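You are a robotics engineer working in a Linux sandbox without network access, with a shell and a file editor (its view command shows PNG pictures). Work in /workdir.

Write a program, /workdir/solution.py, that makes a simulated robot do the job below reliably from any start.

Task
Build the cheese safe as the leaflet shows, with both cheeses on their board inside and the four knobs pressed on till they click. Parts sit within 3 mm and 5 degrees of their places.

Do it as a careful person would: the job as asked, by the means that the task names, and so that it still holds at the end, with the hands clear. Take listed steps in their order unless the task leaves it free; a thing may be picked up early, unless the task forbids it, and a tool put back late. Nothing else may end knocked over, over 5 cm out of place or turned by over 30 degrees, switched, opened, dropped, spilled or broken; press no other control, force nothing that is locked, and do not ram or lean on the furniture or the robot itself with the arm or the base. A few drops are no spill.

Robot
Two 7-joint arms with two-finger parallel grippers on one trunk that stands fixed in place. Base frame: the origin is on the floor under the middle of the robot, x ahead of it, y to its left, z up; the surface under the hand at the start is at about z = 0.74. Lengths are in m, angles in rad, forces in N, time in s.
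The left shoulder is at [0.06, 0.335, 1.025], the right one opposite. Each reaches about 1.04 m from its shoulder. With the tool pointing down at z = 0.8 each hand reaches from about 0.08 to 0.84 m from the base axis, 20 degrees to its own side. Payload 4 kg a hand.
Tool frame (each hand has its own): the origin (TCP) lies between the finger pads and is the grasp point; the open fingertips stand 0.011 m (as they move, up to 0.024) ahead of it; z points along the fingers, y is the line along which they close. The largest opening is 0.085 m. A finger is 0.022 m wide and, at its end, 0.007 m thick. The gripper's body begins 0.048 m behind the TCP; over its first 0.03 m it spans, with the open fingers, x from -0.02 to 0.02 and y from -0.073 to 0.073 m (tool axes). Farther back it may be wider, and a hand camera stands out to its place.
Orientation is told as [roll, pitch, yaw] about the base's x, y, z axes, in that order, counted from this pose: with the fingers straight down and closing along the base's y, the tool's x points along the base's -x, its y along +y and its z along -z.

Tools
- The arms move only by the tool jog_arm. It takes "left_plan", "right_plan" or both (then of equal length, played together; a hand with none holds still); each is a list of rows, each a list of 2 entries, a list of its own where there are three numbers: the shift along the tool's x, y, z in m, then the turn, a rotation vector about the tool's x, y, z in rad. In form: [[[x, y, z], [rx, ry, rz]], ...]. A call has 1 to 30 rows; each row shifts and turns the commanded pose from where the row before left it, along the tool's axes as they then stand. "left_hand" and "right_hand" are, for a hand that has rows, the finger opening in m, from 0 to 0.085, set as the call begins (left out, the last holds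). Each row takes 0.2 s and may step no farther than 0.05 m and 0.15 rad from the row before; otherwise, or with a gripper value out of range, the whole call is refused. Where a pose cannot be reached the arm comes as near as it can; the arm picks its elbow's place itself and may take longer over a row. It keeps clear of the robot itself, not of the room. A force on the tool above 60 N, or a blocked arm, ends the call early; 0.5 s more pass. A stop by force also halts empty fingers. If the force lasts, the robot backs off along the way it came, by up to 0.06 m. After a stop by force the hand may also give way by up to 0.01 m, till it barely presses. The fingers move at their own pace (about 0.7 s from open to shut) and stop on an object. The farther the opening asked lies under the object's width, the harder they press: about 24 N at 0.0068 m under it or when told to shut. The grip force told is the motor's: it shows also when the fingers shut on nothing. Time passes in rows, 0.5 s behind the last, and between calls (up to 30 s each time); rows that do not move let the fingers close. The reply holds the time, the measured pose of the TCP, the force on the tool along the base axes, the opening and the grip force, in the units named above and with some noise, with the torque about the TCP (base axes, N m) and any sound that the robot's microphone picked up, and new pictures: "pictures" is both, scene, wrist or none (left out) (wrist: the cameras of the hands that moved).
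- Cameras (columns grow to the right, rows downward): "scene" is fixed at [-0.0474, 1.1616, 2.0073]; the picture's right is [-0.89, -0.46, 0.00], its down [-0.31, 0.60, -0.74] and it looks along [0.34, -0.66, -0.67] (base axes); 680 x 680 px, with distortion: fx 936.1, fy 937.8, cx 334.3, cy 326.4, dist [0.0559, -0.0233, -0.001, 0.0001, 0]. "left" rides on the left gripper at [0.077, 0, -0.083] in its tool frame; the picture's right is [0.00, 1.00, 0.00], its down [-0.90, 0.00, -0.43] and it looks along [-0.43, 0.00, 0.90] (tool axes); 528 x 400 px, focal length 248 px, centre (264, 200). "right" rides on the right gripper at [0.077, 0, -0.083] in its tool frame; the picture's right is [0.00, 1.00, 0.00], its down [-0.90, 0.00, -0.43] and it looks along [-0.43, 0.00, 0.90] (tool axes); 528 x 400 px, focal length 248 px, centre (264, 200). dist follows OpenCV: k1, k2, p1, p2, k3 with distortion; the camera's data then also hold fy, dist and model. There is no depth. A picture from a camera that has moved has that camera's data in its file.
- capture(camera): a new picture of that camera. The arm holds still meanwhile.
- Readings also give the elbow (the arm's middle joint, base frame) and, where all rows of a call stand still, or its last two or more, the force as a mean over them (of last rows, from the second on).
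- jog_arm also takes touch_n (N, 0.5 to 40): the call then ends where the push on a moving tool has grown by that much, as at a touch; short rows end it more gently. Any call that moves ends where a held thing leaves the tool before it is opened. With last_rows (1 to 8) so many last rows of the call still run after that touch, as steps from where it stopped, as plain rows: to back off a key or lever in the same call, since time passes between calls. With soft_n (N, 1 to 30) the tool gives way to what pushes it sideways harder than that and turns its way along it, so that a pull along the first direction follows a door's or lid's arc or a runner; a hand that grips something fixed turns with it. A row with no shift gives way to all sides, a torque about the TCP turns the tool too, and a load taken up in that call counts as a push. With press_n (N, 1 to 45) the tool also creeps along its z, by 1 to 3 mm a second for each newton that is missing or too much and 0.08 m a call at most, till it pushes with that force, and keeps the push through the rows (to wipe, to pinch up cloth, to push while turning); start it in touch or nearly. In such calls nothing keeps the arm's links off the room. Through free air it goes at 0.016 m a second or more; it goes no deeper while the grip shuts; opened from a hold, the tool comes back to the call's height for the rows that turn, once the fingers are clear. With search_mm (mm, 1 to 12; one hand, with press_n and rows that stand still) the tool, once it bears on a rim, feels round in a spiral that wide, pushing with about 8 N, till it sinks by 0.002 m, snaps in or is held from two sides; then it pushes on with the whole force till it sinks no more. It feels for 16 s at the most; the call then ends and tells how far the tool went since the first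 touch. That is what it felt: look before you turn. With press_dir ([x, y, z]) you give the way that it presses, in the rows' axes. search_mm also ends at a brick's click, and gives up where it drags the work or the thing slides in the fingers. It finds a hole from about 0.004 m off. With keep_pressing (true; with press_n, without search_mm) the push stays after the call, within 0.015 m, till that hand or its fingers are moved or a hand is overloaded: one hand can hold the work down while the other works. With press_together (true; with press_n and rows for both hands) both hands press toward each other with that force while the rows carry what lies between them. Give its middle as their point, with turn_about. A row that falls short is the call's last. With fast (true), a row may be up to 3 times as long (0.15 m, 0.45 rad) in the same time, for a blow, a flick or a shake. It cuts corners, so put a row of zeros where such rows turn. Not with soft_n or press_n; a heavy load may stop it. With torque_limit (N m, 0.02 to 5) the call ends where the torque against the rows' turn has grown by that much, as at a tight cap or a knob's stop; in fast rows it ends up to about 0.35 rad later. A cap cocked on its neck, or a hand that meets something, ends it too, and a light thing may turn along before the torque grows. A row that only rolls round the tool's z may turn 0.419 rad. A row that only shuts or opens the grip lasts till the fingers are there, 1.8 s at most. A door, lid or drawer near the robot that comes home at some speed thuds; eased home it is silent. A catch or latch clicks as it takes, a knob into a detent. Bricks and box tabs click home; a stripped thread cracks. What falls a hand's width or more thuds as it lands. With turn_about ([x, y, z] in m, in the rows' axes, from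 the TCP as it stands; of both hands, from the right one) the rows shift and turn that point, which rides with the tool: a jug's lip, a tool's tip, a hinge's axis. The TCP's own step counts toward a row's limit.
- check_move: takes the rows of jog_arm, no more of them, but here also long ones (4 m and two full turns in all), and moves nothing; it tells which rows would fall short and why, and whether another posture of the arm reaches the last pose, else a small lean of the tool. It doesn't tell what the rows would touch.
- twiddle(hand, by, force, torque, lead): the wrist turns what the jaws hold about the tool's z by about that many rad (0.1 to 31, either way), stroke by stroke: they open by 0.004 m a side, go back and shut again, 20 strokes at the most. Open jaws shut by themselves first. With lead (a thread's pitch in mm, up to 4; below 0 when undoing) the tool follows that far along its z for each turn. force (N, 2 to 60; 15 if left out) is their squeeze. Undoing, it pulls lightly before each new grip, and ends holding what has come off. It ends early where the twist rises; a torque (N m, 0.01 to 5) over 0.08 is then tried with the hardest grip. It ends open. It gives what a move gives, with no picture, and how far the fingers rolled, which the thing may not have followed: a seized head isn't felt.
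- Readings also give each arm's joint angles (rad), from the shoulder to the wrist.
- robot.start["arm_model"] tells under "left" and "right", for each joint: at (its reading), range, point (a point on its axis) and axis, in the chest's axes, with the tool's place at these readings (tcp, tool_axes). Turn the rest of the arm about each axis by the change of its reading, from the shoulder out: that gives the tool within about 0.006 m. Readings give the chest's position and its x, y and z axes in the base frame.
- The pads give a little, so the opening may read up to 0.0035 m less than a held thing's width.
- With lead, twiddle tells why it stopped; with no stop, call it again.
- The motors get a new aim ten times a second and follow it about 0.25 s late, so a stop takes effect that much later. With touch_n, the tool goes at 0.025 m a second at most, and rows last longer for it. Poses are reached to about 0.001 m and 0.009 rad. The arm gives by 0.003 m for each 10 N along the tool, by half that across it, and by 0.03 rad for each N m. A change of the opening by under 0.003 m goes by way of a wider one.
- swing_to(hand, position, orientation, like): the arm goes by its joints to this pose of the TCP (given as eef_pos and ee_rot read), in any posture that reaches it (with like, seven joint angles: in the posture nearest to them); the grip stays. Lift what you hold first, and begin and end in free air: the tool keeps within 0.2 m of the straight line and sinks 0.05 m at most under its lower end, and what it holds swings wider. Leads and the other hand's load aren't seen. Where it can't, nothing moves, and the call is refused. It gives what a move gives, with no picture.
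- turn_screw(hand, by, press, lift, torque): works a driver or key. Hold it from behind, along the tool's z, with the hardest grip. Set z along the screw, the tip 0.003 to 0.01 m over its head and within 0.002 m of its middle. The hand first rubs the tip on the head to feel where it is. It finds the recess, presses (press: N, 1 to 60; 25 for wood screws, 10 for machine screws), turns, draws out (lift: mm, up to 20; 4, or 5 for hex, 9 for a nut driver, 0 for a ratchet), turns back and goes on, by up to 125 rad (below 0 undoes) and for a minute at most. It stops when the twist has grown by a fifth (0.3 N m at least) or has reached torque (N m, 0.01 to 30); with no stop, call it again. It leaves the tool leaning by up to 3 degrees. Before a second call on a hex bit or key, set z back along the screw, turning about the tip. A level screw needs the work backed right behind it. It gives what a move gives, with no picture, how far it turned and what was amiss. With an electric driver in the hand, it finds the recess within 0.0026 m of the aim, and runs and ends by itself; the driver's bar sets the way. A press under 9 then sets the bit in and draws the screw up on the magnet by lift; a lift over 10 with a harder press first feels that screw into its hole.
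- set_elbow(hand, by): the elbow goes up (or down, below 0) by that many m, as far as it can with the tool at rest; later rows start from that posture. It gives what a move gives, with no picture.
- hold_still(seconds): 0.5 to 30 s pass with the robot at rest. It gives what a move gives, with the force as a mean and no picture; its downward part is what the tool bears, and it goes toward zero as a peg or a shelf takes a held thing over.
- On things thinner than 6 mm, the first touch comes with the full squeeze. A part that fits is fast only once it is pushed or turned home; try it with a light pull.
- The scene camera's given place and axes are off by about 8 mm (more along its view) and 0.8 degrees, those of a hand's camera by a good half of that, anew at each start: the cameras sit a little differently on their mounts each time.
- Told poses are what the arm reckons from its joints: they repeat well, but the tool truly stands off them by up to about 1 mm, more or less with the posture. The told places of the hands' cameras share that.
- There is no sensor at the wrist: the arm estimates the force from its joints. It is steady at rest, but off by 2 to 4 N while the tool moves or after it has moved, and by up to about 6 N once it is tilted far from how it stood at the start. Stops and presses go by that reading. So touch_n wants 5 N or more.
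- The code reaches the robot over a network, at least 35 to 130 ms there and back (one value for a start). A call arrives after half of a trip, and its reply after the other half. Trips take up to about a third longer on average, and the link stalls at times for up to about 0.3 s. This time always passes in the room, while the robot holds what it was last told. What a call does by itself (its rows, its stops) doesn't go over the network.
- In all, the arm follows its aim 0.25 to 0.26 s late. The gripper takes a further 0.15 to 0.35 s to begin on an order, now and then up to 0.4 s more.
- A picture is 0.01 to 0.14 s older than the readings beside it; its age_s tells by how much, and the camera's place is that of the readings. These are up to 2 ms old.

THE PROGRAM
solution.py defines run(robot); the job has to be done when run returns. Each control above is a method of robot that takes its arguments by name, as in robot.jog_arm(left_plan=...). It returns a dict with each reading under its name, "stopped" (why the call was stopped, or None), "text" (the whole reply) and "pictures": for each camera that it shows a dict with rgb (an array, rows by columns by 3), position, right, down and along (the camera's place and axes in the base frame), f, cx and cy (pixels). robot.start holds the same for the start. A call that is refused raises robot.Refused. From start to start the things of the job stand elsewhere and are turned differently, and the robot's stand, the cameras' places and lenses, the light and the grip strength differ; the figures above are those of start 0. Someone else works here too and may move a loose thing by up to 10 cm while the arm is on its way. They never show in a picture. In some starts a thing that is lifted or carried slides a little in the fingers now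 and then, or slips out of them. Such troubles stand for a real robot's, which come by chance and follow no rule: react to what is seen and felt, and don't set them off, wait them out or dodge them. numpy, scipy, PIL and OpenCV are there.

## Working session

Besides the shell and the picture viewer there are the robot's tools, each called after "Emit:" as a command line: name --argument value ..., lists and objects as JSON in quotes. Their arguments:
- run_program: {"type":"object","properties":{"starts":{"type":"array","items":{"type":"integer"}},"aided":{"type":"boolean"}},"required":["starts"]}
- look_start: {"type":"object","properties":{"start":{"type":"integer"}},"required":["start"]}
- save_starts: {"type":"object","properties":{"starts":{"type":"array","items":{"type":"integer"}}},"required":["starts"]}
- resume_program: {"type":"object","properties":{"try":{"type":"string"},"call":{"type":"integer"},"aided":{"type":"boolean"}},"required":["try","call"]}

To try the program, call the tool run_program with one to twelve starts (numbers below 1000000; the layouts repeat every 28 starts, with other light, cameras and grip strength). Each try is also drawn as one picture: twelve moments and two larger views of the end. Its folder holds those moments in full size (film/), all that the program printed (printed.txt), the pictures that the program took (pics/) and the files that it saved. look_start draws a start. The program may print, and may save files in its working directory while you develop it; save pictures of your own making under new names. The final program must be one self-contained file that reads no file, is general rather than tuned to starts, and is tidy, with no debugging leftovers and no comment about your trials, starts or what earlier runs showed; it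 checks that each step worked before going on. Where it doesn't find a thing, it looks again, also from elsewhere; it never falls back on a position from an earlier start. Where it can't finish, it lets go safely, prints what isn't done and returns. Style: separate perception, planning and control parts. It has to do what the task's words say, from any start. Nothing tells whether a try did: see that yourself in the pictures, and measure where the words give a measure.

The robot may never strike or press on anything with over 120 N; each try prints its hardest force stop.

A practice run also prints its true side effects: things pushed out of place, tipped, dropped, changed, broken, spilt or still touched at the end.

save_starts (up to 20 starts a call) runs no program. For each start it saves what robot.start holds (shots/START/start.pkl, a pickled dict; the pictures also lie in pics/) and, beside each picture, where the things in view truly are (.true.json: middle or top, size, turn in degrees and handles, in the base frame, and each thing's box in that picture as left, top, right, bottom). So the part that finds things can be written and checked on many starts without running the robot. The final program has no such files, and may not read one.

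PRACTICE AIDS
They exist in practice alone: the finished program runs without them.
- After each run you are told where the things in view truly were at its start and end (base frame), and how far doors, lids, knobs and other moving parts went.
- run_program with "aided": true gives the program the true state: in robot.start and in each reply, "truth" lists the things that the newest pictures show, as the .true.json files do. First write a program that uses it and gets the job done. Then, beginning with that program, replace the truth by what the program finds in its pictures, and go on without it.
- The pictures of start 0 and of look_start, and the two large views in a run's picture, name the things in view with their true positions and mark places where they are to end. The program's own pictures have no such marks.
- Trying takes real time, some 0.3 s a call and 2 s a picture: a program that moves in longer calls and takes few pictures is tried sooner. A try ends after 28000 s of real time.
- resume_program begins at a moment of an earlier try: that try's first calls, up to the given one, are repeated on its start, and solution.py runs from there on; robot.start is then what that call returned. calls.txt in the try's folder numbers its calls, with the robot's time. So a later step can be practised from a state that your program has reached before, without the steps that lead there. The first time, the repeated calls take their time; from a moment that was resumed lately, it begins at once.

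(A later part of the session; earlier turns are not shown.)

```bash
cd /workdir; sed -n 1,330p dev/src/45_planner.py
```

```text
@dataclass(eq=False)
class Grip:
    """Where the point between the pads sits in a thing's frame, and how wide the thing is there.

    A pinch takes a panel's rail from the flat side, with one fingertip down on the gauze; outward is
    the way along the tool's y to the other finger. For other grips it is zero.
    """
    pads: np.ndarray
    width: float
    opening: float
    cost: float = 0.0
    outward: int = 0

    @cached_property
    def tool(self):
        return self.pads @ inverse(pads_in_tool(self.width))

    @cached_property
    def onset(self):
        """Where the tool is brought with open fingers; for a pinch just off the panel, with the outer finger ahead."""
        if not self.outward:
            return self.tool
        return turned(self.tool @ pose(-6 * MM * Z), self.outward * 7 * DEG * self.tool[:3, 0], apply(self.pads, 4 * MM * Z))


def pads_in_tool(width):
    return pose((fingertip(width) - 10 * MM) * Z)


def along_pads(change):
    """The part of a change, told in the tool's axes, that shut fingers leave free."""
    return pose(change[:3, 3] * (X + Z), turn(turn_vector(change[:3, :3]) * Y))


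@dataclass(eq=False)
class Handling:
    """How a kind of part is gripped and how deep it goes into its seat; the measures are in mm."""
    name: str
    heights: tuple
    widths: tuple
    spare: float
    depth: float
    steepest: float = 60
    lean: float = 0

    def spread(self, heights, pitches, back=0.0):
        """Grips at headings all round a part; the later heights and the pitches that hide its foot cost more."""
        grips = []
        for (index, width), pitch, height in itertools.product(enumerate(self.widths), pitches, heights):
            pads = hand_pose(height * MM * Z, 2 * np.pi * index / len(self.widths), pitch * DEG) @ pose(-back * MM * Z)
            cost = max(pitch - self.steepest, 0) / 20 + 0.2 * heights.index(height) + back / 20
            grips.append(Grip(pads, width * MM, (width + self.spare) * MM, cost))
        return grips

    def crosswise(self, *heights):
        """Grips from the side, as for a part that lies flat."""
        plain, pitches = replace(self, steepest=180, spare=10), np.r_[-130:-45:10, 50:135:10]
        return [grip for back in (0, 3) for grip in plain.spread(heights, pitches, back)]

    @cached_property
    def grips(self):
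        """The grips by which the part goes into its seat."""
        return self.spread(self.heights, range(-40, 61, 5))

    @cached_property
    def rescues(self):
        """The grips by which it is taken up after a fall; those for posts and panels leave the top to the other hand."""
        shape = PARTS[self.name]
        if shape is POST:
            return self.crosswise(42, 32)
        if "panel" not in self.name:
            return replace(self, spare=13).spread(self.heights, np.r_[-40:66:5, 70:135:10], 4.5) + self.grips
        length, grips = shape.size[0], []
        rails = [(np.array([x, 0, 6 * MM]), -Z) for x in (0, -0.25 * length, 0.25 * length)]
        rails += [(np.array([side * (length / 2 - 6 * MM), 0, 25 * MM]), side * X) for side in (-1, 1)]
        for index, (point, out) in enumerate(rails):
            for face, way in itertools.product((Y, -Y), (1, -1)):
                across = np.c_[np.cross(way * out, face), way * out, face]
                grips.append(Grip(pose(point - 9 * MM * face, across), 12 * MM, 18 * MM, 0.8 + 0.15 * min(index, 3), way))
            for way, pitch, deep in itertools.product((1, -1), (-25, 0, 25), (6, 0)):
                edgeways = np.c_[np.cross(way * Y, -out), way * Y, -out] @ turn(pitch * DEG * Y)
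                grips.append(Grip(pose(point - deep * MM * out, edgeways), 6 * MM, 22 * MM, 0.2 * (deep == 0)))
        return grips

    @cached_property
    def relays(self):
        """The grips by which it is moved to a better place on the table."""
        return self.crosswise(60, 45, 75, 28, 94) if self.name == "post" else self.rescues


HANDLING = {handling.name: handling for handling in (
    Handling("board", heights=(22, 26), widths=(44, 14) * 2, spare=24, depth=5),
    Handling("cheese", heights=(13.5, 17), widths=(44.5,) * 24, spare=22, depth=0),
    Handling("post", heights=(78, 88), widths=(22,) * 4, spare=14, depth=TENON, steepest=15),
    Handling("short panel", heights=(68, 80), widths=(6, 6), spare=16, depth=90, steepest=5, lean=13 * DEG),
    Handling("long panel", heights=(68, 80), widths=(6, 6), spare=16, depth=90, steepest=5, lean=13 * DEG),
    Handling("roof", heights=(25, 32), widths=(32,) * 24, spare=24, depth=21),
    Handling("knob", heights=(14, 18), widths=(23,) * 24, spare=22, depth=12))}


@dataclass(eq=False)
class Seat:
    """A place for a part: its pose on the carrier (or on the table), and the seats whose parts guide it there."""
    name: str
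    carrier: Thing
    offset: np.ndarray
    guides: tuple = ()
    part: Thing = None
    done: bool = False
    clicked: bool = False

    @property
    def drawn(self):
        """The pose for the part, as the leaflet draws it."""
        return self.carrier.pose @ self.offset if self.carrier else self.offset

    @property
    def goal(self):
        """The pose for the part, after where its guides really stand."""
        goal, guides = self.drawn, [guide for guide in self.guides if guide.part]
        if not guides:
            return goal
        tops = [guide.part.shape.size[2] * Z for guide in guides]
        meant = np.array([apply(guide.drawn, top) @ (1, 1j, 0) for guide, top in zip(guides, tops)])
        found = np.array([apply(guide.part.pose, top) @ (1, 1j, 0) for guide, top in zip(guides, tops)])
        yaw = np.angle(np.vdot(meant - meant.mean(), found - found.mean()))
        shift = found.mean() - meant.mean()
        return shifted(turned(goal, yaw * Z, goal[:3, 3]), (shift.real, shift.imag, 0))

    @property
    def spins(self):
        """The turns about the upright with which the part may sit here."""
        ways = PARTS[self.name].symmetry if self.carrier else 0
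        ways = 4 if self.carrier and self.carrier.shape is POST_RACK else ways
        return np.linspace(0, 2 * np.pi, ways or 24, endpoint=False)

    def spun(self, spin):
        goal = self.goal
        return turned(goal, spin * Z, apply(goal, PARTS[self.name].centre))

    @property
    def depth(self):
        """How far the part goes in."""
        if not self.carrier:
            return 0
        return (HANDLING[self.name].depth if self.carrier.shape is BASE else TENON) * MM

    @property
    def hover(self):
        """How far above its goal the part is clear of all that it has to pass."""
        return self.depth + (29 if self.guides and "panel" in self.name else 15) * MM

    def holds(self, part, distance=2.5 * MM, angle=4 * DEG):
        """Whether a part is in this place."""
        error, shape = inverse(self.goal) @ part.pose, part.shape
        twisted = abs(wrapped(shape.symmetry * yaw_of(error))) / max(shape.symmetry, 1)
        return np.linalg.norm(apply(error, shape.centre) - shape.centre) < distance and max(tilt_of(error), twisted) < angle


def leaflet_seats(base):
    """The seats in the order of the leaflet's steps; within a step, the farthest comes first."""
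    def seat(name, x, y, z, yaw=0.0, guides=()):
        return Seat(name, base, upright(x * MM, y * MM, z * MM, yaw), tuple(guides))

    def panel(name, index):
        ends = posts[index - 1], posts[index]
        return seat(name, *(CORNERS[index - 1] + CORNERS[index]) / 2, BASE_TOP, (index + 1) * np.pi / 2, ends)

    eaves = BASE_TOP - TENON + POST_TOP
    board = [seat("board", 0, 0, BASE_TOP)]
    cheeses = [seat("cheese", x, 0, BASE_TOP + 8, guides=board) for x in (-34, 34)]
    posts = [seat("post", *at, BASE_TOP - TENON, index * np.pi / 2) for index, at in enumerate(CORNERS)]
    knobs = [seat("knob", *at, eaves + PLATE, guides=[post]) for at, post in zip(CORNERS, posts)]
    steps = [board, cheeses, posts, [panel("short panel", 0), panel("short panel", 2)],
             [panel("long panel", 1), panel("long panel", 3)], [seat("roof", 0, 0, eaves, guides=posts)], knobs]
    return [seat for step in steps for seat in sorted(step, key=lambda seat: -seat.drawn[0, 3])]


@dataclass
class Pick:
    """Which arm takes which thing by which grip."""
    cost: float
    arm: "Arm"
    thing: Thing
    grip: Grip


@dataclass
class Transfer(Pick):
    """A pick and the seat that it leads to; with a giver, the other arm hands the thing over at the meeting pose."""
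    seat: Seat
    spin: float
    giver: Pick = None
    meeting: np.ndarray = None


class Load(NamedTuple):
    """A thing in the hand, its pose in the tool frame, the grip that was meant, and its pose before it was taken."""
    thing: Thing
    hold: np.ndarray
    grip: Grip
    origin: np.ndarray

    @property
    def actual(self):
        """The grip as it is after the thing has slid along the pads or swung about them."""
        error = inverse(self.grip.pads) @ inverse(self.hold) @ pads_in_tool(self.grip.width)
        return replace(self.grip, pads=self.grip.pads @ along_pads(error), outward=0)


class Relief:
    """How high the table and the things on it stand, on a grid; the things are widened by a margin."""

    CELL = 5 * MM
    CORNER = np.array([-0.5, -1.5])

    def __init__(self, floor, points, margin):
        heights = np.full((400, 600), floor)
        np.maximum.at(heights, self.cells(points), points[:, 2])
        reach = 2 * round(margin / self.CELL) + 1
        self.heights = cv2.dilate(heights, cv2.getStructuringElement(cv2.MORPH_ELLIPSE, (reach, reach)))

    def cells(self, points):
        return tuple(np.clip(((points[:, :2] - self.CORNER) / self.CELL).astype(int), 0, (399, 599)).T)

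    def depth(self, points):
        """How far the points have to rise to be above it all."""
        return np.max(self.heights[self.cells(points)] - points[:, 2])


class Paths:
    """Finds ways for the hands among the things on the bench."""

    CLEAR = 20 * MM
    SAG = 20 * MM

    def __init__(self, bench):
        self.bench = bench

    def points(self, *without):
        return np.vstack([thing.skin for thing in self.bench.things if thing not in without])

    def relief(self, *without):
        return Relief(self.bench.height, self.points(*without), self.CLEAR)

    def route(self, linkage, angles, start, end, opening, load=None):
        """A path that crosses just over all things on the way, and one that comes down from there to the end; or None.

        A load is kept low, so that it doesn't fall far, but with room under it to slide in the fingers.
        """
        relief, body, lowest = self.relief(load and load.thing), hand_points(opening), 0
        if not load:
            lowest = max(start[2, 3], end[2, 3], self.points(*self.bench.named("leaflet"))[:, 2].max() + 0.05)

        def height(tool):
            eased = linkage.eased(tool)
            sunk = relief.depth(apply(eased @ load.hold, load.thing.shape.skin)) + self.SAG if load else -np.inf
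            return max(tool[2, 3] + max(relief.depth(apply(eased, body)), sunk) + self.CLEAR, lowest)

        least = yaw_of(end @ inverse(start))
        for spin in (least, least - np.copysign(2 * np.pi, least)):
            unspun = turned(end, -spin * Z, end[:3, 3])
            count = int(max(gap(start, end)[0] / (0.019 if load else 0.04), (abs(spin) + gap(start, unspun)[1]) / 0.13)) + 1
            across = [between(start, unspun, share) for share in np.linspace(0, 1, count + 1)]
            across = [turned(tool, spin * Z * index / count, tool[:3, 3]) for index, tool in enumerate(across)]
            heights = ndimage.maximum_filter1d([height(tool) for tool in across], 3)
            heights[[0, -1]] = np.maximum(heights[[0, -1]], (start[2, 3], end[2, 3]))
            heights = np.max(heights - 0.025 * np.abs(np.subtract.outer(*[np.arange(count + 1)] * 2)), axis=1)
            across = [shifted(tool, (z - tool[2, 3]) * Z) for tool, z in zip(across, heights)]
            over, down = ([linkage.eased(tool) for tool in stepped(leg, 0.04, 0.14)] for leg in ([start, *across], [across[-1], end]))
            if linkage.follows(over + down, angles):
                return over, down
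        return None

    def gateway(self, linkage, end, height, opening, load=None):
        """A pose at a height that the arm can swing to, and the route from there to the end; or None."""
        above = shifted(end, max(height - end[2, 3], 0) * Z)
        plumb = hand_pose(above[:3, 3], yaw_of(end))
        for share, back in itertools.product((0, 0.3, 0.6, 1), (0, 0.1)):
            gate = linkage.eased(shifted(between(above, plumb, share), -back * X))
            if (angles := linkage.posture(gate)) is not None:
                if route := self.route(linkage, angles, gate, end, opening, load):
                    return gate, route
        return None

    def lookouts(self, arms, point):
        """Poses from which a hand camera shows the table round a point from several sides, each with its arm."""
        relief, found = self.relief(), []
        for heading in np.array([0, 115, -115]) * DEG:
            tool = hand_pose((*point[:2], self.bench.height + 0.2), heading) @ pose(0.05 * X)
            arm = min(arms, key=lambda arm: np.linalg.norm(arm.linkage.stretch(tool)))
            tool = shifted(tool, max(relief.depth(apply(arm.linkage.eased(tool), hand_points(0.085))) + 0.05, 0) * Z)
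            if arm.linkage.posture(arm.linkage.eased(tool)) is not None:
                found.append((arm, arm.linkage.eased(tool)))
        return sorted(found, key=lambda lookout: lookout[0].outward)

    def watchposts(self, watcher, worker, point):
        """Poses from which one arm's camera shows the flat side of what the other holds about a point, the best first."""
        relief, bones, posts = self.relief(), worker.linkage.bones(worker.angles), []
        for heading, pitch, distance in itertools.product(range(-165, 181, 15), (55, 40), (0.22, 0.28)):
            tool = hand_pose(point, heading * DEG, pitch * DEG) @ pose(-distance * Z)
            facing = abs(tool[:3, 2] @ worker.tool[:3, 1])
            if facing > 0.3 and relief.depth(apply(tool, hand_points(0.085))) < -0.07:
                if (angles := watcher.linkage.posture(tool)) is not None:
                    way = np.linspace(watcher.angles, angles, 9)
                    apart = min(cdist(watcher.linkage.bones(step), bones).min() for step in way)
                    posts += [(facing + 4 * min(apart, 0.26) - 4 * distance, tool)] * int(apart > 0.19)
        return [tool for _, tool in sorted(posts, key=lambda post: -post[0])]


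class Planner(Paths):
    """Chooses arms, grips and the places by way of which a part gets to its seat."""

    DRAW = 25 * MM
    REACH_IN = 90 * MM

    def strain(self, linkage, tools, rise, lean=0.0):
        """How awkward each of some poses is, coming straight down by rise; endless where it is out of reach."""
        stretch = linkage.stretch(tools)
        over = np.maximum(np.linalg.norm(stretch, axis=-1), np.linalg.norm(stretch + rise * Z, axis=-1)) - linkage.REACH
        wrist = wrapped(np.arctan2(tools[..., 1, 0], tools[..., 0, 0]) - linkage.bearing(tools))
        tilt = np.arccos(np.clip(-tools[..., 2, 2], -1, 1))
        cost = tilt ** 2 + 0.01 * wrist ** 2 + 3 * np.maximum(over + 0.015, 0) + 15 * np.maximum(over, 0)
        cramped = (np.linalg.norm(stretch, axis=-1) < 0.33) | (np.linalg.norm((stretch + linkage.shoulder)[..., :2], axis=-1) < 0.29)
        possible = (over <= lean * linkage.WRIST) & (tilt < 66 * DEG) & (np.abs(tools[..., 2, 1]) < 0.8) & ~cramped
        return np.where(possible, cost + 2 * tools[..., 2, 1] ** 2, np.inf)

    def taking(self, arm, thing, grips):
```

```bash
cd /workdir; sed -n 330,580p dev/src/45_planner.py; cat dev/src/50_control.py
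```

```text
    def taking(self, arm, thing, grips):
        """The strain of taking a thing by each of some grips."""
        tools = thing.pose @ np.array([grip.tool for grip in grips])
        return self.strain(arm.linkage, tools, self.DRAW, HANDLING[thing.name].lean) + [grip.cost for grip in grips]

    def setting(self, arm, seat, grips, hover):
        """The strain of filling a seat, for each of its spins and each of some grips."""
        places = np.array([seat.spun(spin) for spin in seat.spins])
        return self.strain(arm.linkage, places[:, None] @ np.array([grip.tool for grip in grips]), hover)

    def crowding(self, arm, thing, place, grip, rise, holder):
        """A cost for how near the hand comes to things on its way down to a grip; endless where it can't go."""
        linkage, tool, boxes = arm.linkage, place @ grip.onset, hand_boxes(grip.opening)
        tools = [linkage.eased(shifted(tool, up * lane(tool))) for up in (0, 0.012, 0.025, 0.05, 0.08, 0.12, 0.17)]
        corners = np.vstack([box_corners(box) for box in (*boxes, *finger_boxes(grip.width)[:2])])
        if apply(tools[0], corners)[:, 2].min() < self.bench.height + MM:
            return np.inf
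        close = np.vstack([apply(place, thing.shape.skin), *([holder.skin] if holder else [])])
        others, room = self.points(thing, holder), 12 * MM
        for index, frame in enumerate(map(inverse, tools)):
            room = box_distance(boxes, apply(frame, others), room)
            if room < 2 * MM or index < 3 and box_distance(boxes, apply(frame, close), 2 * MM) < MM:
                return np.inf
        rises = 0, rise, self.bench.height + 0.25 - tool[2, 3]
        if any(linkage.posture(linkage.eased(shifted(tool, up * Z))) is None for up in rises):
            return np.inf
        return (12 * MM - room) ** 2 * 4e3

    def transfer(self, arms, things, seat, grips, hover=None):
        """The easiest way for one arm to bring one of the things, which are alike, to a seat; None if there is none."""
        hover, options, known, best = seat.hover if hover is None else hover, [], {}, None
        for arm, thing in itertools.product(arms, things):
            costs = self.setting(arm, seat, grips, hover) + self.taking(arm, thing, grips)
            options += [Transfer(costs[row, column], arm, thing, grips[column], seat, spin)
                        for row, spin in enumerate(seat.spins) for column in np.flatnonzero(np.isfinite(costs[row]))]

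        def crowding(option, place, rise, holder):
            key = option.arm, option.thing, tuple((place @ option.grip.tool)[:3].round(3).ravel() + 0)
            if key not in known:
                known[key] = self.crowding(option.arm, option.thing, place, option.grip, rise, holder)
            return known[key]

        for option in sorted(options, key=lambda option: option.cost):
            if best and option.cost > best.cost - 0.02:
                break
            option.cost += crowding(option, option.thing.pose, self.DRAW, option.thing.holder)
            if np.isfinite(option.cost):
                option.cost += crowding(option, seat.spun(option.spin), hover, seat.carrier)
            if option.cost < (best.cost if best else np.inf):
                best = option
        return best

    def allows(self, plan, grip):
        """Whether a transfer can be carried through with another grip."""
        seat, place = plan.seat, plan.seat.spun(plan.spin)
        strain = self.strain(plan.arm.linkage, place @ grip.tool, seat.hover)
        return np.isfinite(strain + self.crowding(plan.arm, plan.thing, place, grip, seat.hover, seat.carrier))

    def picks(self, arm, thing, grips):
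        """The easiest few ways for an arm to take a thing up."""
        costs = self.taking(arm, thing, grips)
        picks = (Pick(costs[index] + self.crowding(arm, thing, thing.pose, grips[index], self.DRAW, thing.holder),
                      arm, thing, grips[index]) for index in np.argsort(costs) if np.isfinite(costs[index]))
        return easiest(picks)

    def placings(self, arm, thing, seat, grips):
        """The easiest few ways for an arm that has a thing in its hand to put it into a seat."""
        costs, spins = self.setting(arm, seat, grips, seat.hover) + [grip.cost for grip in grips], seat.spins
        cells = [cell for cell in zip(*np.unravel_index(np.argsort(costs, axis=None), costs.shape)) if np.isfinite(costs[cell])]
        return easiest(Transfer(costs[row, at] + self.crowding(arm, thing, seat.spun(spins[row]), grips[at], seat.hover, seat.carrier),
                                arm, thing, grips[at], seat, spins[row]) for row, at in cells)

    def meeting(self, giver, taker):
        """A pose in free air, as low as may be, at which one hand can take a thing from the other; or None."""
        left, right = (pick.grip.tool for pick in sorted((giver, taker), key=lambda pick: -pick.arm.outward))
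        coming = [taker.grip.tool @ pose(-back * Z) for back in np.linspace(0, self.REACH_IN, 4)]
        for tool in coming:
            fingers = apply(inverse(giver.grip.tool) @ tool, hand_points(taker.grip.opening))
            if box_distance(hand_boxes(giver.grip.opening), fingers) < 12 * MM:
                return None
        ahead, across = unit(left[:3, 2] + right[:3, 2]), unit(left[:3, 2] - right[:3, 2])
        own = pose((left[:3, 3] + right[:3, 3]) / 2, np.c_[np.cross(across, ahead), across, ahead])
        hands = [(giver.arm, giver.grip.tool), (taker.arm, coming[0]), (taker.arm, coming[-1])]
        body = np.vstack([giver.thing.shape.skin, *[apply(tool, hand_points(0.04)) for _, tool in hands]])
        relief, options = self.relief(giver.thing), []
        for x, y, heading, lean in itertools.product((0.45, 0.53, 0.61), (-0.12, 0, 0.12), (0, -0.4, 0.4), (0.2, 0.6, 1.0)):
            place = hand_pose((x, y, 1), heading, lean) @ inverse(own)
            place = shifted(place, (relief.depth(apply(place, body)) + 0.05) * Z)
            strain = sum(np.linalg.norm(arm.linkage.stretch(place @ tool)) for arm, tool in hands)
            options.append((place[2, 3] + 0.05 * abs(heading) + 0.1 * abs(strain - 1.5), place))
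        for _, place in sorted(options, key=lambda option: option[0]):
            postures = [arm.linkage.posture(place @ tool) for arm, tool in hands]
            if all(angles is not None and abs(angles[5]) < 1.85 and abs(angles[6]) < 2.6 for angles in postures):
                return place
        return None

    def handover(self, arms, thing, seat):
        """The easiest way for one arm to take a thing up and for the other to bring it to a seat; or None."""
        handling, pairs = HANDLING[thing.name], []
        for giver, taker in itertools.permutations(arms):
            picks = self.picks(giver, thing, handling.rescues)
            pairs += itertools.product(picks, self.placings(taker, thing, seat, handling.grips) if picks else ())
        for pick, placing in sorted(pairs, key=lambda pair: pair[0].cost + pair[1].cost):
            if (meeting := self.meeting(pick, placing)) is not None:
                return replace(placing, cost=pick.cost + placing.cost, giver=pick, meeting=meeting)
        return None

    def rack_seats(self, thing):
        """The free places for a part in its rack."""
        racks = {rack.name: rack for rack in self.bench.things}
        seats = [Seat(part.name, racks[part.holder.name], part.pose) for group in kit(0) for part in group[1:]]
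        return [seat for seat in seats if seat.name == thing.name
                and not any(seat.holds(other, 15 * MM, np.pi) for other in self.bench.besides(thing) if other.name == thing.name)]

    def table_seats(self, thing, attitude):
        """Some handy places on the table with room round them, for a thing that is turned like that."""
        shape, radius = thing.shape, np.linalg.norm(thing.shape.size) / 2
        spots = np.array(list(itertools.product(np.arange(0.35, 0.85, 0.02), np.arange(-0.6, 0.6, 0.02))))
        room = np.minimum(cKDTree(self.points(thing)[:, :2]).query(spots)[0], list(map(self.bench.margin, spots))) - radius
        costs = np.where(room > 10 * MM, np.linalg.norm(spots - (0.5, 0), axis=1) - 5 * np.minimum(room, 0.05), np.inf)
        resting = pose(rotation=attitude[:3, :3]) @ pose(-shape.centre)
        height, seats = self.bench.height - apply(resting, shape.skin)[:, 2].min(), []
        while len(seats) < 6 and np.isfinite(costs.min()):
            spot = spots[costs.argmin()]
            seats.append(Seat(thing.name, None, shifted(resting, (*spot, height))))
            costs[np.linalg.norm(spots - spot, axis=1) < 0.1] = np.inf
        return seats

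    def stowage(self, arm, load):
        """How to put the thing in the hand aside; None if there is no room."""
        thing, slender = load.thing, load.thing.shape is POST or "panel" in load.thing.name
        standing = self.rack_seats(thing) if slender else self.table_seats(thing, np.eye(4))
        for seats in (standing, self.table_seats(thing, load.origin)):
            placings = [placing for seat in seats for placing in self.placings(arm, thing, seat, [load.actual])]
            if placings:
                return min(placings, key=lambda placing: placing.cost)
        return None

    def first_move(self, arms, thing, seat, relays=2):
        """How to begin bringing a thing to a seat, if need be by way of its rack, the other hand or the table; or None."""
        handling, racked = HANDLING[thing.name], self.rack_seats(thing)
        if tilt_of(thing.pose) < 30 * DEG and (plan := self.transfer(arms, [thing], seat, handling.grips)):
            return plan
        if thing.holder or not any(self.picks(arm, thing, handling.relays) for arm in arms):
            return None
        for target in [seat, *racked] if racked else ():
            if plan := self.handover(arms, thing, target):
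                return plan
        stages = [(np.eye(4), 0)] if relays > 0 and not racked else []
        for attitude, rest in stages + ([(thing.pose, 1)] if relays > 1 and thing.fallen else []):
            for spare in self.table_seats(thing, attitude):
                if plan := self.transfer(arms, [thing], spare, handling.relays):
                    with thing.supposed(spare.spun(plan.spin)):
                        if self.first_move(arms, thing, seat, rest):
                            return plan
        return None

    def rescue(self, arms, thing, seat):
        """The first move for a thing that lies about, whichever way up it is best regarded; or None."""
        plans = []
        for label in (thing.pose, thing.pose @ thing.shape.flip)[:1 + (thing.shape.reversible and thing.fallen)]:
            with thing.supposed(label):
                if plan := self.first_move(arms, thing, seat):
                    plans.append((plan.cost + 2 * (plan.seat is not seat) + tilt_of(plan.seat.goal), label, plan))
        _, thing.pose, plan = min(plans, key=lambda entry: entry[0], default=(0, thing.pose, None))
        return plan

    def runs(self, carrier, longest):
        """For each way in which a thing can slide over the table without meeting another, its shifts by 1, 2, ... cm."""
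        points = self.points(*self.bench.family(carrier))

        def leeway(shift):
            place = shifted(carrier.pose, shift)
            corners = apply(place, box_corners(carrier.shape.boxes[0]))
            return min(box_distance(carrier.shape.boxes, apply(inverse(place), points)), *map(self.bench.margin, corners))

        least, lengths = min(12 * MM, leeway(0 * X) - MM), np.arange(0.01, longest + MM, 0.01)
        runs = [np.outer(lengths, turn(angle * DEG * Z) @ X) for angle in range(0, 360, 15)]
        return list(filter(None, (list(itertools.takewhile(lambda shift: leeway(shift) > least, run)) for run in runs)))

    def poke(self, arms, thing):
        """How shut fingers can push a thing that no grip reaches into the open: their pick and the shift; or None."""
        points, floor = self.points(thing), thing.skin[:, 2].min()

        def awkwardness(shift):
            spot = (thing.centre + shift)[:2]
            room = np.min(np.linalg.norm(points[:, :2] - spot, axis=1) - 0.4 * (points[:, 2] - floor))
            return np.linalg.norm(spot - (0.55, 0)) - 8 * min(room - thing.shape.radii[0], 0.03) - self.bench.margin(spot) / 4

        def pushes(run):
            way, grips = unit(run[0]), []
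            behind = thing.centre * (X + Y) + way * (np.min((thing.skin - thing.centre) @ way) - 18 * MM)
            for heading, pitch in itertools.product(np.arange(0, 360, 15) * DEG, np.arange(-54, 55, 18) * DEG):
                height = floor + (4 + 10 * np.cos(pitch) + 11 * abs(np.sin(pitch))) * MM
                grips.append(Grip(inverse(thing.pose) @ hand_pose(behind + height * Z, heading, pitch), 0, 2 * MM))
            for pick in itertools.chain(*(self.picks(arm, thing, grips) for arm in arms)):
                for shift in run[1:]:
                    if np.isinf(self.crowding(pick.arm, thing, shifted(thing.pose, shift + 10 * MM * way), pick.grip, 0, None)):
                        break
                    yield awkwardness(shift) + 0.03 * pick.cost, pick, shift

        best = np.inf, None, None
        for least, run in sorted(((min(map(awkwardness, run)), run) for run in self.runs(thing, 0.12)), key=lambda item: item[0]):
            if least < best[0] - 0.03:
                best = min([best, *pushes(run)], key=lambda push: push[0])
        return best[1] and best[1:]

    def base_shift(self, arms, base, seats):
        """How to slide the base so that the arms can fill all the seats; no shift where they can as it stands."""
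        tools = [np.array([seat.spun(spin) for spin in seat.spins])[:, None]
                 @ np.array([grip.tool for grip in HANDLING[seat.name].grips]) for seat in seats]

        def hardest(shift):
            return max(min(self.strain(arm.linkage, pose(shift) @ poses, seat.hover).min() for arm in arms)
                       for seat, poses in zip(seats, tools))

        if hardest(0 * X) < 0.45:
            return 0 * X
        nearer = [shift for run in self.runs(base, 0.16) for shift in run if shift[0] < 0]
        return min([0 * X, *nearer], key=lambda shift: min(hardest(shift), 9) + 2 * np.linalg.norm(shift))

    def way_clearing(self, arms, things, seat, racks):
        """A rack and a shift of it after which one of the things can be brought to the seat with ease; or None."""
        def cost(rack, shift):
            self.bench.move(rack, pose(shift))
            plans = (self.first_move(arms, thing, seat, int(thing.fallen)) for thing in things)
            least = min((plan.cost for plan in plans if plan), default=np.inf)
            self.bench.move(rack, pose(-shift))
            return least

        near = [rack for rack in racks if min(np.linalg.norm(thing.centre - rack.centre) for thing in things) < 0.3]
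        for steps in (4, 7, 10):
            options = [(cost(rack, run[-1]), rack, run[-1]) for rack in near for run in self.runs(rack, steps / 100)
                       if len(run) == steps]
            if options := [option for option in options if np.isfinite(option[0])]:
                return min(options, key=lambda option: option[0])[1:]
        return None


def first(results):
    """The first result that is something, or None."""
    return next(filter(None, results), None)


def easiest(options, count=10):
    """The first few options that are possible at all, by their cost."""
    possible = (option for option in options if np.isfinite(option.cost))
    return sorted(itertools.islice(possible, count), key=lambda option: option.cost)


# ======================================================================================
# Control
# ======================================================================================

class Arm:
    """One arm: its readings, its camera, and the motions that it makes."""

    DOWN = np.diag([-1.0, 1, -1])

    def __init__(self, robot, side):
        start = robot.start
        self.robot, self.side, self.outward = robot, side, 1 if side == "left" else -1
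        self.linkage = Linkage(start["arm_model"][side], pose(start["chest position"], np.array(start["chest axes"]).T))
        self.camera, self.sounds = Camera(), []
        self.read(start)
        self.aim = self.tool

    def read(self, reply):
        own = {name.split("_", 1)[1]: value for name, value in reply.items() if name.startswith(self.side + "_")}
        self.tool = pose(own["eef_pos"], Rotation.from_euler("xyz", own["ee_rot"]).as_matrix() @ self.DOWN)
        self.angles, self.force = np.array(own["joint angles"]), np.array(own["force"])
        self.opening, self.squeeze = own["width"], own["finger_force"]
        self.stopped = reply.get("stopped")
        self.sounds += re.findall(r"\w+", str(reply.get("heard", "")))
        if picture := (reply.get("pictures") or {}).get(self.side):
            self.view = View(picture, self.camera, self.tool, self.opening)

    def call(self, name, **arguments):
        try:
            self.read(getattr(self.robot, name)(**arguments))
        except self.robot.Refused as refusal:
            raise Mishap(f"the {self.side} arm refused a move: {refusal}") from refusal

    def swing(self, target):
        """Goes by the joints to a pose in free air, elbow up."""
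        angles = self.linkage.posture(target)
        if angles is None:
            raise Mishap(f"the {self.side} arm can't reach there")
        self.call("swing_to", hand=self.side, position=target[:3, 3].tolist(), like=angles.tolist(),
                  orientation=Rotation.from_matrix(target[:3, :3] @ self.DOWN).as_euler("xyz").tolist())
        self.aim = self.tool if self.stopped else target

    def follow(self, *path, opening=None, pace=0.045, rest=1, look=False, **options):
        """Moves the tool along a path and rests for some rows; tells whether it came to the end."""
        poses = stepped([self.aim, *path], pace, 0.14)
        poses += [(poses or [self.aim])[-1]] * rest
        if opening is not None:
            options[self.side + "_hand"] = float(np.clip(opening, 0, 0.085))
        while poses:
            part, poses = poses[:30], poses[30:]
            steps = [inverse(a) @ b for a, b in zip([self.aim, *part], part)]
            options[self.side + "_plan"] = [[step[:3, 3].tolist(), turn_vector(step[:3, :3]).tolist()] for step in steps]
            self.call("jog_arm", **options, **({"pictures": "wrist"} if look and not poses else {}))
            stopped, short = self.stopped, np.max(np.divide(gap(self.tool, part[-1]), (6 * MM, 0.04)))
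            if stopped and "left the tool" in stopped:
                self.call("hold_still", seconds=0.8)
            self.aim = self.tool if stopped or short > 1 else part[-1]
            if stopped or short > 2.5:
                return False
            if poses and short > 1:
                poses = stepped([self.aim, poses[0]], pace, 0.14) + poses[1:]
        return True

    def look(self):
        self.follow(look=True)
        return self.view

    def lift(self, height, **options):
        """Goes straight up, or down, leaning only where the reach calls for it."""
        path = stepped([self.aim, shifted(self.aim, height * Z)], 0.02, 1)
        return self.follow(*map(self.linkage.eased, path), **options)

    def holds(self, width):
        """Whether the fingers press on something of about that width."""
        return self.squeeze > 1 and abs(self.opening - width) < min(width / 2, 5 * MM)

    def corrected(self, target):
        """The aim that brings the tool to the target, if the arm stands off its aim as it does now."""
        return target @ inverse(self.tool) @ self.aim

    def shut(self):
        self.follow(opening=0, rest=6)

    def open(self, opening):
        self.follow(opening=opening, rest=5)

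    def grip_gently(self, width):
        """Closes the fingers on a soft thing in small steps, till they just hold it."""
        for under in np.arange(1.5, 4.5, 0.3) * MM:
            self.follow(opening=width - under, rest=4)
            if self.squeeze > 2.5:
                return

    def press(self, force, **options):
        """Pushes straight down with that force."""
        self.follow(press_n=force, press_dir=(-Z @ self.aim[:3, :3]).tolist(), rest=10, **options)
        self.aim = self.tool
```

```bash
cd /workdir; sed -n 1,330p dev/src/60_job.py
```

```text
# ======================================================================================
# The job
# ======================================================================================

class Worker:
    """Both arms at the bench: getting about, and finding things."""

    SURVEYS = ((((0.62, 0.06, 1.12), 0, 25), ((0.66, 0.02, 1.04), -90, 10),
                ((0.62, -0.04, 1.02), 90, 10), ((0.56, -0.12, 1.02), -140, 0)),
               (((0.56, 0.22, 1.06), -20, 15), ((0.68, -0.1, 1.04), 10, 20),
                ((0.5, 0.05, 1.04), 140, 0), ((0.46, -0.05, 1.04), -60, 5)))

    def __init__(self, robot):
        self.arms = [Arm(robot, "left"), Arm(robot, "right")]
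        self.arm, self.helper = self.arms
        self.bench = Bench()
        self.planner = Planner(self.bench)
        self.load = None
        self.watched = None

    @property
    def free_air(self):
        """The height from which on a hand may swing."""
        return self.bench.height + (0.33 if self.load else 0.25)

    def rise(self, arm, height):
        if height - arm.aim[2, 3] > 5 * MM:
            arm.lift(height - arm.aim[2, 3], rest=0)

    def park(self, arm):
        place = hand_pose((0.36, arm.outward * 0.56, 1.08), arm.outward * 0.6)
        if gap(arm.tool, place)[0] > 0.02:
            self.rise(arm, self.bench.height + 0.25)
            arm.swing(place)

    def use(self, arm):
        """Makes room for one arm by parking the other."""
        if self.watched:
            self.park(self.helper)
        self.arm, self.helper = self.arms if arm is self.arms[0] else self.arms[::-1]
        self.watched = None
        self.park(self.helper)

    def carry(self):
        """Brings the model of the held thing along with the hand, if it is still there."""
        if self.load:
            thing, hold, grip, _ = self.load
            thing.pose = self.arm.tool @ hold
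            if not self.arm.holds(grip.width):
                self.load = None
                thing.pose = shifted(thing.pose, (self.bench.height - thing.skin[:, 2].min()) * Z)
                raise Mishap(f"the {thing.name} fell out of the fingers", thing)

    def move(self, *path, **options):
        """Follows a path on which nothing should be met."""
        arrived = self.arm.follow(*path, **options)
        self.carry()
        if not arrived:
            raise Mishap(f"the {self.arm.side} arm was stopped on its way")

    def cross(self, end, opening=None, look=False):
        """Goes over all things till the hand is above a pose; gives the rest of the way down."""
        arm = self.arm
        spread = round(opening or arm.opening, 3)
        route = self.planner.route(arm.linkage, arm.angles, arm.aim, end, spread, self.load)
        if route is None or not self.load and abs(arm.angles[2]) > 0.35:
            if gateway := self.planner.gateway(arm.linkage, end, self.free_air, spread, self.load):
                self.rise(arm, self.free_air)
                self.carry()
                arm.swing(gateway[0])
                route = gateway[1]
        if route is None:
            raise Mishap(f"there is no way for the {arm.side} arm")
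        self.move(*route[0], opening=opening, pace=0.033 if self.load else 0.048, look=look)
        return route[1]

    def travel(self, end, opening=None):
        """Goes over all things to a pose, feeling its way down, and looks from there."""
        self.move(*self.cross(end, opening), touch_n=12, look=True)

    def overview(self, survey):
        """Pictures of the whole table, from both hands."""
        views = []
        for arm, middle in zip(self.arms, (0.15, -0.3)):
            self.use(arm)
            self.rise(arm, self.free_air)
            for (x, y, z), heading, pitch in survey:
                arm.swing(hand_pose((x, middle + arm.outward * y, z), arm.outward * heading * DEG, pitch * DEG))
                views.append(arm.look())
        return views

    def survey(self, study):
        """Has a method of the bench study the whole table, from more sides if it misses something."""
        views = []
        for survey in self.SURVEYS:
            views += self.overview(survey)
            missing = study(views)
            if not missing:
                return
        raise Mishap("not found: " + ", ".join(missing))

    def look_round(self, thing):
        """Studies the table round a thing from several sides."""
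        views = []
        for arm, lookout in self.planner.lookouts(self.arms, thing.centre):
            with suppress(Mishap):
                self.use(arm)
                self.travel(lookout, 0.085)
                views.append(arm.view)
        if views:
            self.bench.review(views, 0.15)

    def search(self, thing):
        """Looks for a thing that has been moved or dropped: from round about, and else all over the table.

        What is found from afar is looked at again from nearby.
        """
        spots = []
        while len(spots) < 4 and all(np.linalg.norm((thing.centre - spot)[:2]) > 0.05 for spot in spots):
            spots.append(thing.centre)
            thing.astray, thing.mirages = True, ()
            self.look_round(thing)
            if thing.astray:
                thing.mirages = spots[1:]
                self.survey(self.bench.review)

    def see(self, thing):
        """Updates a thing, and what it stands in, from the last view, in which it has to be about where it was."""
        if thing.holder:
            self.see(thing.holder)
        found = self.bench.track(thing, [self.arm.view])
        if found.bad:
            raise Mishap(f"the {thing.name} isn't where it was", thing)
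        thing.astray = False
        return found

    def watch(self, seat):
        """Has the other arm look at a seat from the side."""
        if seat.carrier and not self.watched:
            point = apply(seat.goal, PARTS[seat.name].centre) + 0.75 * seat.hover * Z
            for post in self.planner.watchposts(self.helper, self.arm, point)[:5]:
                with suppress(Mishap):
                    self.helper.swing(post)
                    self.watched = seat.carrier
                    return

    def views(self):
        """The last view, and one from the arm that watches, made to agree with it on where the carrier stands."""
        if self.watched:
            side = self.helper.look()
            found = self.bench.discord(self.watched, side)
            if found.good:
                side.told = inverse(found.change) @ side.told
                return [self.arm.view, side]
        return [self.arm.view]


class Handler(Worker):
    """Takes things up and puts them into seats."""

    def reach(self, pick):
        """Brings the open fingers round a thing."""
        arm, thing, grip = pick.arm, pick.thing, pick.grip
        way = lane(thing.pose @ grip.onset)

        def grasp(rise=0.0):
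            return arm.linkage.eased(shifted(thing.pose @ grip.onset, rise * way))

        def check(leeway, grooves=False):
            planned = grasp()
            self.see(thing)
            if grooves:
                self.bench.face_grooves(thing, [arm.view])
            if np.greater(gap(planned, grasp()), (leeway, 20 * DEG)).any():
                raise Mishap(f"the {thing.name} stands otherwise than was thought")

        above = np.max((thing.skin - (thing.pose @ grip.pads)[:3, 3]) @ way) + 35 * MM
        self.use(arm)
        self.travel(grasp(above), grip.opening)
        check(12 * MM, thing.shape is POST)
        arm.follow(grasp(above - 20 * MM), rest=0)
        if arm.follow(grasp(), touch_n=10, look=True):
            check(4 * MM)
            if gap(arm.tool, grasp())[0] > 1.5 * MM:
                arm.follow(arm.corrected(grasp()))
        elif not thing.fallen or gap(arm.tool, grasp())[0] > 4 * MM:
            arm.follow(shifted(arm.aim, above * way))
            raise Mishap(f"the hand met something at the {thing.name}", thing)
        else:
            arm.follow(shifted(arm.aim, 1.5 * MM * way))

    def gripped(self, pick):
        """The load of a hand that has just shut: the pads have centred the thing and turned it square to them."""
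        error = along_pads(inverse(pick.arm.tool) @ pick.thing.pose @ pick.grip.tool)
        return Load(pick.thing, error @ inverse(pick.grip.tool), pick.grip, pick.thing.pose)

    def take(self, pick):
        """Grips a thing and draws it out of its place."""
        arm, thing, grip = pick.arm, pick.thing, pick.grip
        self.reach(pick)
        if grip.outward:
            arm.follow(arm.aim @ pose(12 * MM * Z), touch_n=5, rest=3)
        if thing.shape is CHEESE:
            arm.grip_gently(grip.width)
        else:
            arm.shut()
        if not arm.holds(grip.width):
            arm.open(grip.opening)
            arm.follow(arm.linkage.eased(shifted(arm.aim, 0.05 * lane(arm.aim))))
            raise Mishap(f"the fingers missed the {thing.name}", thing)
        load = self.gripped(pick)
        arm.follow(arm.linkage.eased(shifted(arm.aim, Planner.DRAW * lane(arm.aim))), pace=0.008, rest=2)
        if not arm.holds(grip.width):
            raise Mishap(f"the {thing.name} slipped out", thing)
        thing.holder, self.load = None, load

    def see_load(self):
        """Measures how the thing sits in the hand."""
        self.carry()
        thing, _, grip, _ = self.load
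        pads = self.arm.tool @ pads_in_tool(grip.width)
        if self.bench.track_held(thing, self.views(), pads, rolls=thing.shape is KNOB or grip.outward).bad:
            raise Mishap(f"the {thing.name} isn't to be made out in the hand")
        self.load = self.load._replace(hold=inverse(self.arm.tool) @ thing.pose)

    def hand_over(self, plan):
        """Passes the held thing to the other hand."""
        giver, taker, thing = self.arm, plan.arm, plan.thing
        self.travel(plan.meeting @ inverse(self.load.hold))
        self.see_load()
        self.move(plan.meeting @ inverse(self.load.hold), pace=0.01)
        taker.swing(thing.pose @ plan.grip.tool @ pose(-Planner.REACH_IN * Z))
        for back in (65 * MM, 0):
            arrived = taker.follow(thing.pose @ plan.grip.tool @ pose(-back * Z), opening=plan.grip.opening, touch_n=7, look=True)
            if (found := self.bench.discord(thing, taker.view)).good:
                thing.pose = found.change @ thing.pose
        if arrived:
            taker.shut()
        if not (arrived and taker.holds(plan.grip.width)):
            taker.open(plan.grip.opening)
            taker.follow(taker.aim @ pose(-Planner.REACH_IN * Z))
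            raise Mishap(f"the {thing.name} couldn't be handed over")
        self.load = self.gripped(plan)._replace(origin=self.load.origin)
        giver.open(plan.giver.grip.opening)
        giver.follow(giver.aim @ pose(-Planner.REACH_IN * Z), pace=0.015)
        self.use(taker)

    def above(self, plan, rise, skew):
        """The tool's pose for the held thing that far above its goal, turned by skew about the end that is in view."""
        tool = shifted(plan.seat.spun(plan.spin) @ inverse(self.load.hold), rise * Z)
        return turned(tool, skew * Z, apply(tool, 0.05 * X))

    def see_seat(self, seat):
        if seat.carrier:
            self.see(seat.carrier)
        for guide in seat.guides:
            self.bench.track_guide(guide.part, guide.drawn, self.arm.view)

    def line_up(self, plan, skew):
        """Brings the held thing down to just above the mouth of its seat, measuring both on the way."""
        arm, seat, skin = self.arm, plan.seat, plan.thing.shape.skin
        for rise in (seat.hover, seat.depth + 3 * MM):
            target = self.above(plan, rise, skew)
            sink = plan.thing.skin[:, 2].min() - apply(target @ self.load.hold, skin)[:, 2].min()
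            self.move(arm.linkage.eased(shifted(target, max(sink, 0) * Z)), target, touch_n=8, look=True)
            if seat.name != "roof":
                self.see_seat(seat)
            self.see_load()
        target, foot = self.above(plan, seat.depth + 3 * MM, skew), apply(self.load.hold, skin[skin[:, 2] < 5 * MM])
        for _ in range(3):
            astray = np.linalg.norm((apply(arm.tool, foot) - apply(target, foot))[:, :2], axis=1).max()
            if astray < 0.8 * MM and gap(arm.tool, target)[1] < 0.012:
                break
            arm.follow(between(arm.aim, arm.corrected(target), 0.7))

    def still_up(self, seat):
        """How far the held thing is above its goal."""
        self.carry()
        return self.load.thing.centre[2] - apply(seat.goal, self.load.thing.shape.centre)[2]

    def push(self, seat, force):
        """Lowers the held thing till it bears; tells how far it then is above its goal."""
        self.arm.follow(shifted(self.arm.aim, -(self.still_up(seat) + 6 * MM) * Z), touch_n=force, rest=2)
        return self.still_up(seat)

    def enter_grooves(self):
        """Lowers a panel a little way, and checks that no corner has caught on a post and swung it in the fingers."""
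        hold = self.load.hold
        free = self.arm.follow(shifted(self.arm.aim, -12 * MM * Z), touch_n=7, look=True)
        self.see_load()
        if not free or gap(hold, self.load.hold)[1] > 0.03:
            raise Mishap(f"the {self.load.thing.name} caught on a post")

    def lower(self, plan):
        """Lowers the held thing into its seat, till it is felt to be all the way in."""
        arm, seat, heard = self.arm, plan.seat, len(self.arm.sounds)
        if not seat.depth:
            arm.follow(shifted(arm.aim, -self.still_up(seat) * Z), touch_n=6)
        elif seat.name == "knob":
            for force in (7, 10):
                if "snap" not in arm.sounds[heard:]:
                    self.push(seat, force)
        else:
            grooved = seat.guides and "panel" in seat.name
            if grooved:
                self.enter_grooves()
            if self.push(seat, 7) > max(seat.depth / 2, 3 * MM) and not grooved:
                arm.press(12, search_mm=4)
            if self.still_up(seat) > 3 * MM:
                self.push(seat, 10)
        short = self.still_up(seat) > (6 if seat.name == "knob" else 3.5) * MM and "snap" not in arm.sounds[heard:]
        if short and not self.looks_seated(plan):
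            raise Mishap(f"the {seat.name} doesn't go in")

    def looks_seated(self, plan):
        """Whether the views show the held thing in its seat rather than where the hand has it, as after a slide."""
        self.arm.look()
        views = self.views()
        seated, held = (self.bench.support_at(plan.thing, place, views) for place in (plan.seat.spun(plan.spin), plan.thing.pose))
        return seated > max(held + 0.05, LIKELY)

    def try_seat(self, plan, skew):
        """Carries the held thing over its seat and puts it in; tells whether the grip, as it has become, allows that."""
        seat = plan.seat
        self.cross(self.above(plan, seat.hover, skew), look=True)
        if skew or "panel" in seat.name:
            self.watch(seat)
        self.carry()
```

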